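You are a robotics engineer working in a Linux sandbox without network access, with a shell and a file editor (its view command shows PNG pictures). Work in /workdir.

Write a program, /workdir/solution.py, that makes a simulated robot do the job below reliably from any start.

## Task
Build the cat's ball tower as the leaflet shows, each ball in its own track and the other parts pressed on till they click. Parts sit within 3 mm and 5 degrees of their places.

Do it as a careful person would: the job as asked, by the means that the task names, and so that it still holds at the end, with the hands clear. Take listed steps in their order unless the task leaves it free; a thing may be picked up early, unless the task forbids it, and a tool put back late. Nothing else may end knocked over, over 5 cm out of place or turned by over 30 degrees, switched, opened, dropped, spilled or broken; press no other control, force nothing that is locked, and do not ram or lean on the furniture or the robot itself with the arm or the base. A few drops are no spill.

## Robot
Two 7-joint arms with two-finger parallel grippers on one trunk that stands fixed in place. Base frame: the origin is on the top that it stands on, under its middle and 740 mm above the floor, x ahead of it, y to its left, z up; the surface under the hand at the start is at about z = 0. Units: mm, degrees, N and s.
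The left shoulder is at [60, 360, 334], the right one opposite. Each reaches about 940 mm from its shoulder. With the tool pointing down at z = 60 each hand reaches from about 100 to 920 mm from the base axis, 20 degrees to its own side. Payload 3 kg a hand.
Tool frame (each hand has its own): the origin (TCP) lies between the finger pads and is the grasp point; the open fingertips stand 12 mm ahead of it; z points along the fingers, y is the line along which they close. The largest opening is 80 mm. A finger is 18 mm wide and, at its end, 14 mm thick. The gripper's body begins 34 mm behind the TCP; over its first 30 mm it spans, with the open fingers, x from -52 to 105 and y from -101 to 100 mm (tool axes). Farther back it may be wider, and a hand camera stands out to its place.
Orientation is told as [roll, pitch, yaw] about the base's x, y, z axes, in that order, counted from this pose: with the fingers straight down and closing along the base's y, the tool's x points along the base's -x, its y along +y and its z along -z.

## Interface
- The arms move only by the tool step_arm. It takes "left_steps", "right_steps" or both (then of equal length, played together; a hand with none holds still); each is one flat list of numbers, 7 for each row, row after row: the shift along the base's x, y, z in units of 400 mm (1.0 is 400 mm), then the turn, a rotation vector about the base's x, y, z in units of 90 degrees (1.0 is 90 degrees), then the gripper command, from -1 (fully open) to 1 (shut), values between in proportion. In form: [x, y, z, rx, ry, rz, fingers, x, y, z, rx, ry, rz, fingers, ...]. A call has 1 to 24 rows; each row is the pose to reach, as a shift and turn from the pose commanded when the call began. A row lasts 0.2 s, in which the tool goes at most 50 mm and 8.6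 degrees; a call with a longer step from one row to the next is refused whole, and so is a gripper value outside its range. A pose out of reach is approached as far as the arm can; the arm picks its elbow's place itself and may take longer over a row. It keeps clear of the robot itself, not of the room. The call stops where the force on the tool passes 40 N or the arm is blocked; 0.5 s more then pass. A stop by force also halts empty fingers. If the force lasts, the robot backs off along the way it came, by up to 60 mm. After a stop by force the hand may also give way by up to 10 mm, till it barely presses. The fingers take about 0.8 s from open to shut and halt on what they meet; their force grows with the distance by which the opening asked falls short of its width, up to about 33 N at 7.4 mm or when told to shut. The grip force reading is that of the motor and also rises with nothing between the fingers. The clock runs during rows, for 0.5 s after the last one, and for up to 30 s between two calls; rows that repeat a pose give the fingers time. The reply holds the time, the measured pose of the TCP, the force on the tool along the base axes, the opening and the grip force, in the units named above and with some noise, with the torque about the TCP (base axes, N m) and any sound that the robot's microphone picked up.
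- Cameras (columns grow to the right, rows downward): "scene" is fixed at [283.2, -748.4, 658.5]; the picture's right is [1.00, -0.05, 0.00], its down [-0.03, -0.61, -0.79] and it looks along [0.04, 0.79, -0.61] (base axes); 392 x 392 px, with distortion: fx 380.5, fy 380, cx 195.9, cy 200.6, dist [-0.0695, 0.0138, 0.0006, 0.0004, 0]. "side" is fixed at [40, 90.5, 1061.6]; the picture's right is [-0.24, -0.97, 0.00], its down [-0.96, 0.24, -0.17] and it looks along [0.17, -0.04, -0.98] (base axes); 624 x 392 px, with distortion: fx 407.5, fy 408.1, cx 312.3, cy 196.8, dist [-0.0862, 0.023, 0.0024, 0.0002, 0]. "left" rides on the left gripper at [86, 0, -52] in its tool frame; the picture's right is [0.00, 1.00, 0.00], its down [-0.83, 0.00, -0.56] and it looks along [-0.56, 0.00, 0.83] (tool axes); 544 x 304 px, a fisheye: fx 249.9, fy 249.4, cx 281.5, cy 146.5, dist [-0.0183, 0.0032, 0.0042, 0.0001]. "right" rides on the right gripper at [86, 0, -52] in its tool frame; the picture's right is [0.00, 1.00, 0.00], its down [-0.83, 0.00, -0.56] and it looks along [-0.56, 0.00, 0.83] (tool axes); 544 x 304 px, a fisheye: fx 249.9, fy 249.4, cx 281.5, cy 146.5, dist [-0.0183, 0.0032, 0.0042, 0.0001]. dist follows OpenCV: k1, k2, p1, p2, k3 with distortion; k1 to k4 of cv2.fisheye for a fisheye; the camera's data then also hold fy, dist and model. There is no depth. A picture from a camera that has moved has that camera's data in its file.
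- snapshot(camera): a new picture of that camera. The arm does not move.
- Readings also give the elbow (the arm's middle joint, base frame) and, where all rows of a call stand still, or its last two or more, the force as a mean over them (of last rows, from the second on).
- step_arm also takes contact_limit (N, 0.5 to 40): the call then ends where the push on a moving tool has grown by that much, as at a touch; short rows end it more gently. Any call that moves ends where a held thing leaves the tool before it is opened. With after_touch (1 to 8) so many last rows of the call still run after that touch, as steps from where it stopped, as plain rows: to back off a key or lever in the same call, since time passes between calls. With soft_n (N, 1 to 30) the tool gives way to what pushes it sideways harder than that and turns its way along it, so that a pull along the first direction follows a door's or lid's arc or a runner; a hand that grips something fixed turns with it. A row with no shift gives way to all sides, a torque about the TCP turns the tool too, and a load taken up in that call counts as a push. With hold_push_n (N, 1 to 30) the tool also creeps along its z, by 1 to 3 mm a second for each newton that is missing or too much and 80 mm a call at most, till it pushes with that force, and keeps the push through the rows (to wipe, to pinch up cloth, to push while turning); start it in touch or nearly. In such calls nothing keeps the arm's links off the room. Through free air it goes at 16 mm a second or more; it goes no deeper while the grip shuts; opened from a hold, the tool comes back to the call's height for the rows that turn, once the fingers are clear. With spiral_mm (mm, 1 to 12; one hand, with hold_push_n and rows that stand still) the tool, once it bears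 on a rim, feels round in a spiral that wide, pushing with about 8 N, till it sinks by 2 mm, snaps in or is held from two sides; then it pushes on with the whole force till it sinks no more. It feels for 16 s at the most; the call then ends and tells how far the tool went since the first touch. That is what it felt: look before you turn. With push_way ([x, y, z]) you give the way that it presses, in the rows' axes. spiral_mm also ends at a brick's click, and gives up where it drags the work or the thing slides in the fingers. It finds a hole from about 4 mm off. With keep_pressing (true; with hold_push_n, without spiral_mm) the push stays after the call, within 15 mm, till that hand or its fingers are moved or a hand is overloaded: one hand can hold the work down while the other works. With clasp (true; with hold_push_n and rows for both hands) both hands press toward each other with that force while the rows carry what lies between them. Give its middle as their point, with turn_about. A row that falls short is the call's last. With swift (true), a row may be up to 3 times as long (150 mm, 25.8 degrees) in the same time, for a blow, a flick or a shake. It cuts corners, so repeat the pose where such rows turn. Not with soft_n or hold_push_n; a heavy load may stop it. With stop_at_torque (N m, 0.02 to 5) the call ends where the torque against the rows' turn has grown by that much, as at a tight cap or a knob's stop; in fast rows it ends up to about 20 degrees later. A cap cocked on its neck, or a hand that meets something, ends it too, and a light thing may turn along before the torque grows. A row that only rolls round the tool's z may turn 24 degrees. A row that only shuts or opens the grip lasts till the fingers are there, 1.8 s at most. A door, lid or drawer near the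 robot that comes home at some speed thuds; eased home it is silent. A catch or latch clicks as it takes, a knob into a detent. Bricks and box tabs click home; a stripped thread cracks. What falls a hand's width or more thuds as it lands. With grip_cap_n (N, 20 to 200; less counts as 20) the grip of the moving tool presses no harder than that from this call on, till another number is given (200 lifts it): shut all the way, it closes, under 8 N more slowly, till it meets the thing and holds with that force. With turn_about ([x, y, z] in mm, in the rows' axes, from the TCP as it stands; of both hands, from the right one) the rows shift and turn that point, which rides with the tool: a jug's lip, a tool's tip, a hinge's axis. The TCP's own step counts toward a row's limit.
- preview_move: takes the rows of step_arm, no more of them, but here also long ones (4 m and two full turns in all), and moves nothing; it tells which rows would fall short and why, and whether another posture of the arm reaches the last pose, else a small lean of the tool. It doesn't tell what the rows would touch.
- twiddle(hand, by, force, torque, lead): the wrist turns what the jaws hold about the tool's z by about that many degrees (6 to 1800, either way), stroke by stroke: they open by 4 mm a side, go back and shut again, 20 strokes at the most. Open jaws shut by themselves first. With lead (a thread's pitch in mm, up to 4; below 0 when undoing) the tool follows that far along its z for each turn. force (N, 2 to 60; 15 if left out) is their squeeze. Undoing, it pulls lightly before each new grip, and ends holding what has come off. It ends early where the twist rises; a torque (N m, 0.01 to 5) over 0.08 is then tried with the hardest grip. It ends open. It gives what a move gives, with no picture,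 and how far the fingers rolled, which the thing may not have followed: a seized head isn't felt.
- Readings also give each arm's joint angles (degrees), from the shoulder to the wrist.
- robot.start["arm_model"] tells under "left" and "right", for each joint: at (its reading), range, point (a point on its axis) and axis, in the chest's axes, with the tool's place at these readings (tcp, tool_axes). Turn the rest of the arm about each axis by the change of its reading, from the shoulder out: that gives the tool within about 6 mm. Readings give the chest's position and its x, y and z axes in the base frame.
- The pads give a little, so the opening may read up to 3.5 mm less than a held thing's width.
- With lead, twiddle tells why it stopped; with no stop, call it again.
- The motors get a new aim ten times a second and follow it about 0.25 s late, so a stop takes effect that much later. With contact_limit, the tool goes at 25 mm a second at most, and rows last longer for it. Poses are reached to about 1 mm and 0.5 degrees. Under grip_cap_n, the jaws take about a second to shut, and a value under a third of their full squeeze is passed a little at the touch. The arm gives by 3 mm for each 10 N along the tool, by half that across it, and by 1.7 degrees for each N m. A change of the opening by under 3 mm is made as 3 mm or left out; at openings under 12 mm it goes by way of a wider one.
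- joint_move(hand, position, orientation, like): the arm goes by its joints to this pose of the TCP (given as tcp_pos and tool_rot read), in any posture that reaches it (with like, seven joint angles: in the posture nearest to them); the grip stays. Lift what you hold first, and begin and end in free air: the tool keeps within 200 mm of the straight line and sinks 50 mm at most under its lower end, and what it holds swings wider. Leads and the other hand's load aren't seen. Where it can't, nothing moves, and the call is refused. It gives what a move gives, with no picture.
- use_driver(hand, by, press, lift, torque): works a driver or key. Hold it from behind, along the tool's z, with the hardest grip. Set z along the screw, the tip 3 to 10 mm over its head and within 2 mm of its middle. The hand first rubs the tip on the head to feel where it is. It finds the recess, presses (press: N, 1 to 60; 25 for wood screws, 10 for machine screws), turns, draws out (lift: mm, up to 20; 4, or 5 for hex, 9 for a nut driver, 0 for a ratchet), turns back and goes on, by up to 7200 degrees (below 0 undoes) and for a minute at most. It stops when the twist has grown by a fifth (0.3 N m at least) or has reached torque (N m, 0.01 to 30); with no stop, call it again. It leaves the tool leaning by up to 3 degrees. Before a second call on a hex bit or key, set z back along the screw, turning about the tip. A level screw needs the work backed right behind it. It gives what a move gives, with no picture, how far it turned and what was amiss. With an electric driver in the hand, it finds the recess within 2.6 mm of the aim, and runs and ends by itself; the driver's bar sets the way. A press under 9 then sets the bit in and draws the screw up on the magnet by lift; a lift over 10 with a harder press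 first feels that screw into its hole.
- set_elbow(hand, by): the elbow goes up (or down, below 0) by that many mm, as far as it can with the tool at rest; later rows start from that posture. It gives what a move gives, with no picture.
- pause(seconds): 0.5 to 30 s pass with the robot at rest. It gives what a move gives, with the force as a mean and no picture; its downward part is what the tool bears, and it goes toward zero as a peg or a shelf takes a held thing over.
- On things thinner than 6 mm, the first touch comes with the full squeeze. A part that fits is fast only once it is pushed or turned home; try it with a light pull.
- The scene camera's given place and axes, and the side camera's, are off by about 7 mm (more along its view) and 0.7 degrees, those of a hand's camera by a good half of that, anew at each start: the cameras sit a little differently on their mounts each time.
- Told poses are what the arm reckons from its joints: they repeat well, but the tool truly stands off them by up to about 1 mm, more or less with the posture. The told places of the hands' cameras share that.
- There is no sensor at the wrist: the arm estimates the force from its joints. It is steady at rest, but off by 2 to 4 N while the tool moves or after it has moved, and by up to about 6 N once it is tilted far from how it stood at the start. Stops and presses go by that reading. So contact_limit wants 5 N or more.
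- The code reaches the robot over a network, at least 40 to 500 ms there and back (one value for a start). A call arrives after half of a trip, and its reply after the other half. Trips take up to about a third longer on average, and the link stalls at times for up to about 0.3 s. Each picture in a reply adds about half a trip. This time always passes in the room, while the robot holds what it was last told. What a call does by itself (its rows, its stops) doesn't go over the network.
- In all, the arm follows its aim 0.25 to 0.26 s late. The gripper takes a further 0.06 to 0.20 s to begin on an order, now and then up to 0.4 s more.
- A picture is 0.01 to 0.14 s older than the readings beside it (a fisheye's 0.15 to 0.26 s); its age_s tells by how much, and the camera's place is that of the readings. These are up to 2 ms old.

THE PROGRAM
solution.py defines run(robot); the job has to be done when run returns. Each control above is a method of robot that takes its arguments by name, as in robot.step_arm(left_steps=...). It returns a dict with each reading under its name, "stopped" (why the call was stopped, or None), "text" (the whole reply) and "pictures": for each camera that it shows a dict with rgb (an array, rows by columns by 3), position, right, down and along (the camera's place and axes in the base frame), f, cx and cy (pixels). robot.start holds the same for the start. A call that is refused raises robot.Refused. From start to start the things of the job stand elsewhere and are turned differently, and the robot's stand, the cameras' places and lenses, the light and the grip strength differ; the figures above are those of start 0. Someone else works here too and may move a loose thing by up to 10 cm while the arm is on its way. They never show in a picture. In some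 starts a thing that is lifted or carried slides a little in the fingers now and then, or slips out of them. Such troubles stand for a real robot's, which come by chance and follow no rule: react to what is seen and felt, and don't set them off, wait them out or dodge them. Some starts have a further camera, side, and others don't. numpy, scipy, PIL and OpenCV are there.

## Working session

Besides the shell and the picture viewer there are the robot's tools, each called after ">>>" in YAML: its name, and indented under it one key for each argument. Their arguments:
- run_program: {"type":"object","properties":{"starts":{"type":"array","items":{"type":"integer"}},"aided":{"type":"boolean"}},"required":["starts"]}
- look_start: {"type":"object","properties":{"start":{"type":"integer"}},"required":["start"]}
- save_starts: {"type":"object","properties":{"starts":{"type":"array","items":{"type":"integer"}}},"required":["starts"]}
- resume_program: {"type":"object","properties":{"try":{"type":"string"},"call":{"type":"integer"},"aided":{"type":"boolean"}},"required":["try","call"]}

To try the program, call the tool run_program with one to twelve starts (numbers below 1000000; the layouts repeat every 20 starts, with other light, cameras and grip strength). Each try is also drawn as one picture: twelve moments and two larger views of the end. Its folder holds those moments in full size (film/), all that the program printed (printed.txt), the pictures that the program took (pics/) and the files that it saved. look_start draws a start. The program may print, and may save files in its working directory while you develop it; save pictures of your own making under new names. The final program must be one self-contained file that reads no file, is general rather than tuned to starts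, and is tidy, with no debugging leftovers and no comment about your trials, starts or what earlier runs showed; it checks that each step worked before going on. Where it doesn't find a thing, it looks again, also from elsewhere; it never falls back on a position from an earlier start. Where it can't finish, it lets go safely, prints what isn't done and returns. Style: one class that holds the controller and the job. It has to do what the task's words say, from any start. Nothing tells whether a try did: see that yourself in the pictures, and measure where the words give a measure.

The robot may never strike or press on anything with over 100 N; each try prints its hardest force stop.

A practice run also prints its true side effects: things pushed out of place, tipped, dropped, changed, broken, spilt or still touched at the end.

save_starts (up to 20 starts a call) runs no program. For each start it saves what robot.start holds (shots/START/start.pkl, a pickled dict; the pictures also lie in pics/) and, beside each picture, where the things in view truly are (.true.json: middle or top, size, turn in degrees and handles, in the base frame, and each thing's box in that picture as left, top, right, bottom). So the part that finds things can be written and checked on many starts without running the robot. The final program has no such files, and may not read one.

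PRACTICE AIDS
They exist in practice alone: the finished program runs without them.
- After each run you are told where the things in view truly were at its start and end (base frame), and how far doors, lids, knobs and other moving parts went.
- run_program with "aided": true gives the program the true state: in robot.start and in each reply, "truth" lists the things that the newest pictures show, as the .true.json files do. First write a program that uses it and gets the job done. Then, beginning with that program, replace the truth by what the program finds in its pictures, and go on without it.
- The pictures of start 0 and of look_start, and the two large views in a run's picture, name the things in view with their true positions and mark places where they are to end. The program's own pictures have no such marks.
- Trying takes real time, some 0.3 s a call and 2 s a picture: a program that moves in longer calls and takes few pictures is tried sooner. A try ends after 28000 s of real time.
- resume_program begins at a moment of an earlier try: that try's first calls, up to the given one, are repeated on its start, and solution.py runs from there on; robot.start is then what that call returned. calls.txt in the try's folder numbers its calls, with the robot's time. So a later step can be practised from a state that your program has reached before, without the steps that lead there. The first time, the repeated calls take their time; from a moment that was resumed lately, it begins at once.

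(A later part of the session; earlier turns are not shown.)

```bash
cd /workdir && ls && wc -l src/*.py && cat src/a_head.py src/e_job.py
```

```text
__pycache__
base.py
bundle.pkl
bundle.py
cam.py
col.py
core.py
data.py
ed.py
exp1.py
exp10.py
exp11.py
exp2.py
exp21.py
exp22.py
exp23.py
exp24.py
exp25.py
exp26.py
exp27.py
exp28.py
exp3.py
exp4.py
exp5.py
exp6.py
exp7.py
exp8.py
exp9.py
final_v1.py
fitdev.py
lg.sh
mk.sh
mkres.py
mont.py
pc.py
pics
prof.py
pv.py
runs
shots
show.py
solution.py
src
src_bak1
src_v1
start0
v
vt.py
vt2.py
vt3.py
vt4.py
vt5.py
   81 src/a_head.py
  249 src/b_motion.py
  285 src/c_vision.py
  212 src/d_map.py
  405 src/e_job.py
   59 src/z_dev.py
 1291 total
"""Builds the cat's ball tower, guided by the two hand cameras.

Units are mm, degrees and N. A hand's pose is [x, y, z, yaw, pitch]; a positive pitch leans the
hand away from its camera's side. A part's place is [x, y, z, tilt about x, tilt about y] of the
middle of its foot, or of its centre if it is a ball.
"""
import cv2
import numpy as np
from scipy.ndimage import distance_transform_edt, map_coordinates
from scipy.optimize import least_squares
from scipy.spatial.transform import Rotation

SIDE = {"left": 1, "right": -1}
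OTHER = {"left": "right", "right": "left"}
SHOULDER = np.array([60.0, 360.0])
UP = np.array([0.0, 0.0, 1.0, 0.0, 0.0])
CELL = 3.0
LEAFLET_WIDTH, LEAFLET_HEIGHT, LEAFLET_LEAN = 420.0, 270.0, np.radians(25)

# Each part is a stack of convex turned pieces, each piece a list of (radius, height).
ARC = np.radians(np.linspace(-90, 90, 25))
BALL = [np.c_[16 * np.cos(ARC), 16 * np.sin(ARC)]]
FELT_ARC = np.radians(np.linspace(-62.7, 90, 22))
SHAPES = {
    "base": [[(100, 13), (100, 29.7)], [(23, 26), (23, 56)], [(11, 56), (11, 68)]],
    "orange": [[(88, 0), (88, 17.6)], [(22.5, 14), (22.5, 44)], [(11, 44), (11, 56)]],
    "green": [[(76, 0), (76, 17.6)], [(22.5, 14), (22.5, 44)], [(11, 44), (11, 56)]],
    "roof": [[(64, 5), (64, 5.8), (20, 20)], [(20, 20), (20, 36)]],
    "stalk": [[(9, 12), (9, 40)], [(7, 87), (7, 93)], [(3, 93), (3, 103)], [(4, 40), (4, 87)]],
    "pompom": [np.c_[18 * np.cos(FELT_ARC), 18 * np.sin(FELT_ARC)]],
    "red": BALL, "yellow": BALL, "blue": BALL,
}
SHAPES = {name: [np.array(piece, float) for piece in pieces] for name, pieces in SHAPES.items()}
BALLS = ("red", "yellow", "blue")
SPHERES = BALLS + ("pompom",)
WIDE = ("base", "orange", "green", "roof")
HEIGHT = {name: max(piece[-1, 1] for piece in pieces) for name, pieces in SHAPES.items()}
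# Sections (radius, height) by which a part is first spotted.
SECTIONS = {
    "base": [(100, 24)], "orange": [(88, 12)], "green": [(76, 12)], "roof": [(64, 6)],
    "stalk": [(10, 22), (10, 30), (8, 91)], "pompom": [(18, 0)],
    "red": [(16, 0)], "yellow": [(16, 0)], "blue": [(16, 0)],
}
# Hue and its half width, and the saturations over which a pixel comes to count as the colour.
COLOURS = {
    "base": (180, 30, 0.07, 0.22), "green": (231, 27, 0.08, 0.22), "blue": (129, 27, 0.08, 0.22),
    "pompom": (16, 30, 0.03, 0.11), "red": (-4, 13, 0.25, 0.45), "orange": (-30, 22, 0.20, 0.32),
    "yellow": (-70, 18, 0.12, 0.24),
}
# The leaflet's order, and each part's height when it lies loose and when it is on the tower.
STEPS = ("red", "orange", "yellow", "green", "blue", "roof", "stalk", "pompom")
LOOSE = {"base": 0, "orange": 4, "green": 4, "roof": 4, "stalk": 6, "pompom": 18, "red": 20, "yellow": 20, "blue": 20}
SEAT = {"base": 0, "orange": 56, "green": 100, "roof": 144, "stalk": 168, "pompom": 276.3,
        "red": 33, "yellow": 77, "blue": 121}
# How far from the tower's axis each ball is let go.
CHANNEL = {"red": 78.0, "yellow": 66.0, "blue": 53.5}
# Where a part is gripped (height over its origin), its width there, the opening to come with,
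# and the pitches that suit it.
GRIPS = {
    "orange": (34, 44, 64, (0, 10)), "green": (34, 44, 64, (0, 10)),
    "roof": (33, 39, 58, (0, 10, 20, 30, 40)), "stalk": (91, 13, 44, (20, 30, 40, 50)),
    "pompom": (7, 33, 48, (0, 10, 20, 30, 40, 50)),
    **{ball: (7, 31, 52, (0, 10, 20, 30, 40, 45, 50, 55)) for ball in BALLS},
}
# Sideways shifts by which a part feels for its seat.
ASIDE = [np.r_[radius * np.cos(angle), radius * np.sin(angle), 0, 0, 0]
         for radius, angles in ((0, [0]), (2, [0, 180, 60, 240, 120, 300]), (3.6, range(30, 360, 60)))
         for angle in np.radians(angles)]
# Poses of the left hand for waiting and for looking over the table; the right hand mirrors them.
PARK = (370, 450, 380, 0, 34)
OUTLOOKS = ((335, 290, 400, 0, 17), (450, 330, 400, 0, 34), (340, 130, 420, -50, 20), (420, 470, 380, 20, 34))
# Boxes (x from, x to, y from, y to, z from, z to) round the hand, in its tool frame.
HAND_BOXES = np.array([
    (-23, 23, -103, 103, -70, -34), (-32, 32, -103, 103, -112, -70), (-52, -25, -19, 19, -85, -45),
    (68, 105, -28, 28, -84, -42), (30, 70, -10, 10, -100, -62), (-50, 50, -95, 95, -160, -112),
    (-65, 65, -65, 65, -275, -160)], float)


class TowerBuilder:
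    """Controller and job."""


    # ------------------------------------------------------------------ taking parts

    def grasps(self, hand, name, place):
        """Poses for gripping a standing part, the best first, with their costs."""
        height, width, opening, pitches = GRIPS[name]
        rated = []
        for yaw, pitch in self.attitudes(hand, place, pitches):
            pose = np.r_[place[:3], yaw, pitch]
            offset = self.axes(pose) @ [min(pitch / 10, 4.5), 0, -height] if name in SPHERES else height * UP[:3]
            pose[:3] += offset
            cost = self.strain(hand, pose)
            if len(rated) >= 30 and cost > sorted(each[0] for each in rated)[29]:
                break
            room = min(self.clearance(hand, pose + rise * UP, gap, (name,))
                       for rise, gap in ((0, width), (0, opening), (30, opening), (65, opening)))
            cost += sum(25 for snag in self.snags if abs((snag - pose[:3]) @ self.axes(pose)[:, 0]) < 16)
            if room > 2:
                rated.append((cost + 2.5 * max(14 - room, 0) + 0.6 * max(15 - self.cloth_gap(pose), 0), pose, room))
        return sorted(rated, key=lambda each: each[0])

    def reach_for(self, name):
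        """Brings a hand high over a loose part. Returns the hand and its gripping pose, counted from the part."""
        place = self.at[name]
        nearer = "left" if place[1] > 0 else "right"
        for hand in (nearer, OTHER[nearer]):
            self.make_room(hand)
            grasps = self.grasps(hand, name, place)
            if not grasps:
                continue
            if name in WIDE and self.measured_by != hand:
                self.view_tower(hand)
            self.jaws(hand, 80)
            try:
                above = self.approach(hand, [pose + 105 * UP for _, pose, _ in grasps], beyond=(-50, -105))
                return hand, above - 105 * UP - np.r_[place[:3], 0, 0]
            except RuntimeError as trouble:
                print(f"reaching for the {name} part: {trouble}")
        self.search(name, LOOSE[name])
        raise RuntimeError(f"there is no room to grip the {name} part")

    def close_in(self, hand, name, to_grip):
        """Measures a loose part from high and from close above. Returns the pose for gripping it."""
        height, _, opening, _ = GRIPS[name]
        views = [self.look(hand)]
        seen = self.spot(views[0], name, LOOSE[name])
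        if seen is None:
            self.search(name, LOOSE[name])
            raise RuntimeError(f"the {name} part wasn't where it was expected")
        moved = np.linalg.norm(seen[:2] - self.at[name][:2])
        self.at[name], grip = seen, np.r_[seen[:3], 0, 0] + to_grip
        if moved > 15 or self.clearance(hand, grip, opening, (name,)) < 1:
            raise RuntimeError(f"the {name} part has moved")
        self.glide(hand, grip + (HEIGHT[name] - height + 24) * UP, 20)
        views.append(self.look(hand))
        place = self.confirm(views, name, seen, (5, 5, 0.7 if name == "stalk" else 2, 0.05, 0.05), (4, 2, 2), 0.6)
        if place is None:
            self.shift(hand, 50, 20)
            raise RuntimeError(f"the {name} part has moved")
        self.at[name] = place
        return np.r_[place[:3], 0, 0] + to_grip

    def fetch(self, name):
        """Finds a loose part, grips it and lifts it."""
        if name not in self.at:
            self.search(name, LOOSE[name])
        height, width, opening, _ = GRIPS[name]
        clear = HEIGHT[name] - height + 44
        hand, to_grip = self.reach_for(name)
        grip = self.close_in(hand, name, to_grip)
        self.jaws(hand, opening)
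        if self.glide(hand, grip + 8 * UP, 4, touch=8) or self.glide(hand, grip, 2, touch=8):
            if self.pose(hand)[2] > grip[2] + 1.5:
                self.avoid_fingertips(hand)
                self.shift(hand, clear)
                raise RuntimeError(f"the hand met something beside the {name} part")
            self.shift(hand, 1.5)
        if name == "pompom":  # felt is only held lightly
            self.jaws(hand, width)
            self.stay(hand, 8)
        else:
            self.jaws(hand, 0)
        if abs(self.reading(hand, "grip_width") - width) > 5:
            self.jaws(hand, opening)
            self.shift(hand, clear)
            raise RuntimeError(f"the {name} part isn't between the fingers")
        self.home, self.snags = self.at[name], []
        place, across = self.home.copy(), self.measured_axes(hand)[:, 1]
        place[:3] -= across * np.dot(place[:3] - self.reading(hand, "tcp_pos"), across)
        self.hold(hand, name, place)
        self.shift(hand, 24)

    def avoid_fingertips(self, hand):
        """Marks where the fingertips stand as taken."""
        for side in (-1, 1):
            tip = [0, side * (self.opening[hand] / 2 + 7), 12]
            self.snags.append(self.reading(hand, "tcp_pos") + self.measured_axes(hand) @ tip)

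    def check_grip(self, view):
        """Measures how the part now sits in the hand."""
        hand, name = self.load["hand"], self.load["name"]
        slack = (2, 2, 1, 1.5, 1.5) if name == "stalk" else (1.5, 1.5, 1, 0.05, 0.05)
        place = self.confirm([view], name, self.at[name], slack, (5, 3, 2), 0.6)
        if place is None or np.linalg.norm(place[:3] - self.at[name][:3]) > 1.5:
            lean = 0.05 if name in SPHERES else 5
            slid = self.confirm([view], name, self.at[name], (6, 6, 6, lean, lean), (24, 16, 8, 4, 2), 0.6)
            place = place if slid is None else slid
        if place is not None:
            self.hold(hand, name, place)
        elif name == "pompom" and not self.filled(view, name, self.at[name]):
            self.lose_load()

    def release(self, opening, rise):
        """Lets the held part go and draws the hand up."""
        hand = self.load["hand"]
        self.load = None
        self.jaws(hand, opening)
        self.shift(hand, rise)

    def upright_pitch(self):
        """The pitch at which the held part stands upright."""
        return np.degrees(np.arctan2(self.load["axis"][0], -self.load["axis"][2]))

    def set_down(self, place):
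        """Sets the held part down at a place."""
        hand, name = self.load["hand"], self.load["name"]
        goals = [self.bringing(place, *pair) for pair in self.attitudes(hand, place, (self.upright_pitch(),))]
        goals = [goal for goal in goals if self.clearance(hand, goal, GRIPS[name][2]) > 1] or goals
        goal = self.approach(hand, [goal + 30 * UP for goal in goals], beyond=(-30,)) - 30 * UP
        self.check_grip(self.look(hand))
        self.glide(hand, self.bringing(place, *goal[3:]) + 8 * UP, 4, touch=6)
        self.glide(hand, self.bringing(place, *goal[3:]), 1.5, touch=6)
        self.release(GRIPS[name][2], 36)

    def foresee(self, step):
        """The parts' places as they will be after a step."""
        done = STEPS[:STEPS.index(step) + 1]
        scene = {name: place for name, place in self.at.items() if name not in done}
        scene.update({name: np.r_[self.at["base"][:2], SEAT[name], 0, 0] for name in done if name not in BALLS})
        return scene

    def pompom_room(self, place, step):
        """The room that a hand would have for taking the pompom from a place after a step."""
        now, self.at = self.at, {**self.foresee(step), "pompom": place}
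        grasps = self.grasps("left" if place[1] > 0 else "right", "pompom", place)
        self.at = now
        return max((room for _, _, room in grasps), default=0)

    def free_places(self):
        """Bare places for the pompom among the parts' first places, the roomiest first."""
        ground = np.dstack([self.grid, np.full(self.rims.shape, LOOSE["pompom"])])
        room = np.min([2 * self.rims, self.heaps - 60, self.leaflet_gap(ground) - 60, self.stand_gap(ground) - 90] + [
            self.part_gap(ground, name, place) - 50 * (name in self.built)
            for name, place in self.at.items() if name != "pompom"], axis=0)
        area = cv2.convexHull(np.rint((self.first_places - self.grid[0, 0]) / CELL).astype(np.int32)[:, ::-1])
        room *= cv2.fillConvexPoly(np.zeros(room.shape), area, 1)
        peaks = (room >= cv2.dilate(room, np.ones((15, 15)))) & (room > 35)
        return [np.r_[point, 0, 0] for point in ground[peaks][np.argsort(-room[peaks])[:12]]]

    def rescue_pompom(self, step):
        """Moves the pompom aside if a step would leave no room to take it."""
        if "pompom" not in self.at:
            return
        now = self.at["pompom"] if self.load is None else self.home
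        room = self.pompom_room(now, step)
        if room > 6:
            return
        places = sorted(self.free_places(), key=lambda place: place[1] * np.sign(now[1]) < -100)
        place = next((place for needed in (10, room + 3) for place in places
                      if self.pompom_room(place, "stalk") > needed), None)
        if place is not None:
            if self.load is None:
                self.fetch("pompom")
            self.make_room(self.load["hand"])
            self.set_down(place - 2.5 * UP)

    # ------------------------------------------------------------------ building

    def look_again(self, hand):
        """Withdraws a laden hand and measures the tower with the other one."""
        self.park(hand)
        self.view_tower(OTHER[hand])
        self.make_room(hand)

    def seated(self, name, yaw, pitch):
        """The pose that puts the held part on its seat. A ball goes on the camera's side of the tower."""
        outward = -np.array([np.cos(np.radians(yaw)), np.sin(np.radians(yaw))])
        return self.bringing(np.r_[self.at["base"][:2] + CHANNEL.get(name, 0) * outward, SEAT[name]], yaw, pitch)

    def hover(self, name, rise):
        """Brings the held part upright over its seat."""
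        hand = self.load["hand"]
        pitch, opening, margin = (0, 40, 3) if name in BALLS else (self.upright_pitch(), GRIPS[name][2], 5)
        poses = [self.seated(name, *pair) for pair in self.attitudes(hand, self.at["base"], (pitch,))]
        poses = [pose for pose in poses if self.clearance(hand, pose, opening, self.built) > margin]
        poses.sort(key=lambda pose: self.strain(hand, pose))
        self.approach(hand, [pose + rise * UP for pose in poses], beyond=(-rise,))

    def tower_stayed(self, hand):
        """Whether the tower stands where it was measured, as the given idle hand sees it."""
        view = self.look(hand)
        for name in self.built[::-1]:
            if name in WIDE:
                place = self.confirm([view], name, self.at[name], (4, 4, 0.5, 0.05, 0.05), (4, 2))
                if place is not None:
                    return np.linalg.norm(place[:2] - self.at[name][:2]) < 4
        return False

    def line_up(self, name, rise):
        """Hovers over the seat and measures the held part and the tower there. Returns the view."""
        hand = self.load["hand"]
        for just_measured in (False, True):
            before = self.at["base"][:2]
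            self.hover(name, rise)
            view = self.look(hand)
            self.check_grip(view)
            # A wide part hides the tower from the hand that holds it.
            seen = self.tower_stayed(OTHER[hand]) if name in WIDE else self.find_tower(view)
            if not (seen or just_measured):
                self.look_again(hand)
            elif np.linalg.norm(self.at["base"][:2] - before) <= 10:
                return view
        raise RuntimeError("the tower has moved")

    def lay_ball(self, name):
        """Lays the held ball into the channel of the top track."""
        hand, track = self.load["hand"], self.top()
        self.line_up(name, 85)
        pose = self.seated(name, *self.attitude[hand])
        pose[2] = max(pose[2], SEAT[track] + SHAPES[track][0][-1, 1] + 13)
        self.glide(hand, pose + 25 * UP, 15)
        if not self.glide(hand, pose + 5 * UP, 4, touch=7):
            self.glide(hand, pose, 1.2, touch=6)
        if self.pose(hand)[2] > pose[2] + 3:
            self.shift(hand, 40)
            raise RuntimeError(f"the {name} ball met something over its track")
        self.release(38, 30)
        self.shift(hand, 50, 20)

    def press(self, hand):
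        """Pushes straight down till the part clicks, then eases off."""
        def nudge(rise):
            rows = [[0, 0, share * rise / 400, 0, 0, 0, 1 - self.opening[hand] / 40] for share in (0.5, 1, 1)]
            return self.call("step_arm", **{f"{hand}_steps": sum(rows, [])})

        aim = self.pose(hand)[2]
        for _ in range(14):
            force = self.reading(hand, "force")[2]
            if self.clicks or force > 34:
                break
            step = 3 if force < 6 else 1.5
            aim -= step
            if nudge(-step)["stopped"]:
                return
        if self.pose(hand)[2] > aim + 1.5:
            nudge(self.pose(hand)[2] - aim - 0.5)

    def press_top(self, hand, name):
        """Presses a part that lies on its seat home with the shut fingertips."""
        top = np.r_[self.at[name][:2], SEAT[name] + HEIGHT[name] + 12]
        self.jaws(hand, 0)
        pairs = [(self.attitude[hand][0], 0)] + self.attitudes(hand, top, (0,))
        above = self.approach(hand, [np.r_[top, pair] + 32 * UP for pair in pairs], beyond=(-32,))
        if self.glide(hand, above - 18 * UP, 4, touch=7) or self.glide(hand, above - 36 * UP, 1.5, touch=7):
            if self.pose(hand)[2] < top[2] + 8:
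                self.press(hand)
        self.shift(hand, 30, 8)

    def feel_for_seat(self, hand, name, seat):
        """Lowers the held part and feels about if it meets a rim. Tells whether it sank in.

        Rubbing round would only swing the stalk in the fingers, so that is dabbed down spot by spot."""
        self.glide(hand, seat + 22 * UP, 4, touch=7)
        for aside in ASIDE:
            self.glide(hand, seat + aside + 16 * UP, 2, touch=7)
            self.glide(hand, seat + aside - 1.5 * UP, 1.2, touch=6 if name == "stalk" else 9)
            if name != "stalk" and self.at[name][2] > SEAT[name] + 6:
                self.stay(hand, 2, hold_push_n=10, push_way=[0, 0, -1], spiral_mm=5)
                self.check_load(hand)
            height = self.at[name][2] - SEAT[name]
            if name != "stalk" or height < 6:
                return -4 < height < 6
            self.shift(hand, max(16 - height, 3), 2)
        return False

    def plug_on(self, name):
        """Sets the held track, roof or stalk on the tower and presses it home."""
        hand = self.load["hand"]
        self.line_up(name, 34)
        seat = self.seated(name, self.attitude[hand][0], self.upright_pitch())
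        self.clicks = 0
        if not self.feel_for_seat(hand, name, seat):
            self.shift(hand, 30)
            self.look_again(hand)
            raise RuntimeError(f"the {name} part didn't find its seat")
        self.press(hand)
        self.at[name] = np.r_[self.at["base"][:2], SEAT[name], 0, 0]
        self.release(GRIPS[name][2] - 6, 36)
        self.shift(hand, 70, 20)

    def slip_over_tip(self, hand, seat):
        """Lowers the held pompom over the stalk's tip. Tells whether the tip went in.

        A tip that misses the hole pushes the pompom up in the fingers; then it is tried again a little aside."""
        for aside in ASIDE[:7]:
            pose = self.bringing(seat, *self.attitude[hand]) + 0.8 * aside
            for rise, step in ((22, 6), (14, 2), (6.5, 1)):
                self.glide(hand, pose + rise * UP, step)
            self.check_grip(self.look(hand))
            if self.at["pompom"][2] < seat[2] + 9:
                return True
            self.shift(hand, 12)
            if self.load["offset"][2] < -4:
                break
        return False

    def crown(self, name):
        """Sets the held pompom on the stalk and presses it on with the fingertips."""
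        hand = self.load["hand"]
        view = self.line_up(name, 45)
        tip = self.confirm([view], "stalk", self.at["stalk"], (1, 1, 0.2, 0.05, 0.05), (4, 2, 2))
        tip = self.at["stalk"] if tip is None else tip
        self.clicks = 0
        if not self.slip_over_tip(hand, np.r_[tip[:2], SEAT[name]]):
            self.shift(hand, 30)
            self.set_down(self.home)
            raise RuntimeError("the pompom didn't find the stalk's tip")
        self.shift(hand, SEAT[name] + 2.5 - self.at[name][2], 1)
        self.release(52, 50)
        self.press_top(hand, name)
        self.shift(hand, 30, 20)

    def near_seat(self, name):
        """Whether the part was last known to be about where it belongs."""
        if name not in self.at:
            return False
        radius = np.linalg.norm(self.at[name][:2] - self.at["base"][:2])
        return abs(radius - CHANNEL.get(name, 0)) < 9 and abs(self.at[name][2] - SEAT[name]) < 7

    def check_seat(self, hand, name):
        """Looks whether the part is in its place, and presses it again if it hasn't clicked."""
        self.jaws(hand, 80)
        for take in (lambda: self.look(hand), lambda: self.view_tower(hand), lambda: self.outlook(hand, OUTLOOKS[2])):
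            view = take()
            place = self.spot(view, name, SEAT[name])
            if place is not None:
                self.at[name] = place
                if self.near_seat(name):
                    break
        else:
            self.search(name, LOOSE[name])
            raise RuntimeError(f"the {name} part isn't in its place")
        if name not in BALLS:
            for _ in range(2):
                if not self.clicks:
                    self.press_top(hand, name)
            if not self.clicks:
                self.doubts.append(f"No click was heard from the {name} part.")
            self.at[name][2:] = SEAT[name], 0, 0
        self.built.append(name)
        if name == self.top():
            self.tower_is(self.at[name], hand)

    def add(self, name):
        """One step of the leaflet."""
        if self.load is None and not self.near_seat(name):
            self.fetch(name)
        if self.load is not None:
            self.worker = self.load["hand"]
            self.make_room(self.worker)
            (self.lay_ball if name in BALLS else self.crown if name == "pompom" else self.plug_on)(name)
        self.check_seat(self.worker, name)

    def attempt(self, what, action, *arguments, tries=8):
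        """Repeats an action till it works."""
        for _ in range(tries):
            try:
                return action(*arguments)
            except self.troubles as trouble:
                print(f"{what}: {trouble}")
        raise RuntimeError(f"gave up {what}")

    def build(self):
        """The whole job. Ends with empty hands drawn back, and prints how far it got."""
        try:
            self.survey()
            for name in STEPS:
                if name not in SPHERES:
                    self.attempt("moving the pompom aside", self.rescue_pompom, name)
                self.attempt(f"adding the {name} part", self.add, name)
        except self.troubles as trouble:
            print(trouble)
        try:
            if self.load is not None:
                self.attempt("putting a part back", self.set_down, self.home, tries=2)
            for hand in SIDE:
                self.attempt(f"clearing the {hand} hand", self.park, hand, tries=2)
        except RuntimeError as trouble:
            print(trouble)
        missing = [name for name in STEPS if name not in self.built]
        print("Not on the tower: " + ", ".join(missing) if missing else "The tower is built.", *self.doubts, sep="\n")


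def run(robot):
    TowerBuilder(robot).build()
```

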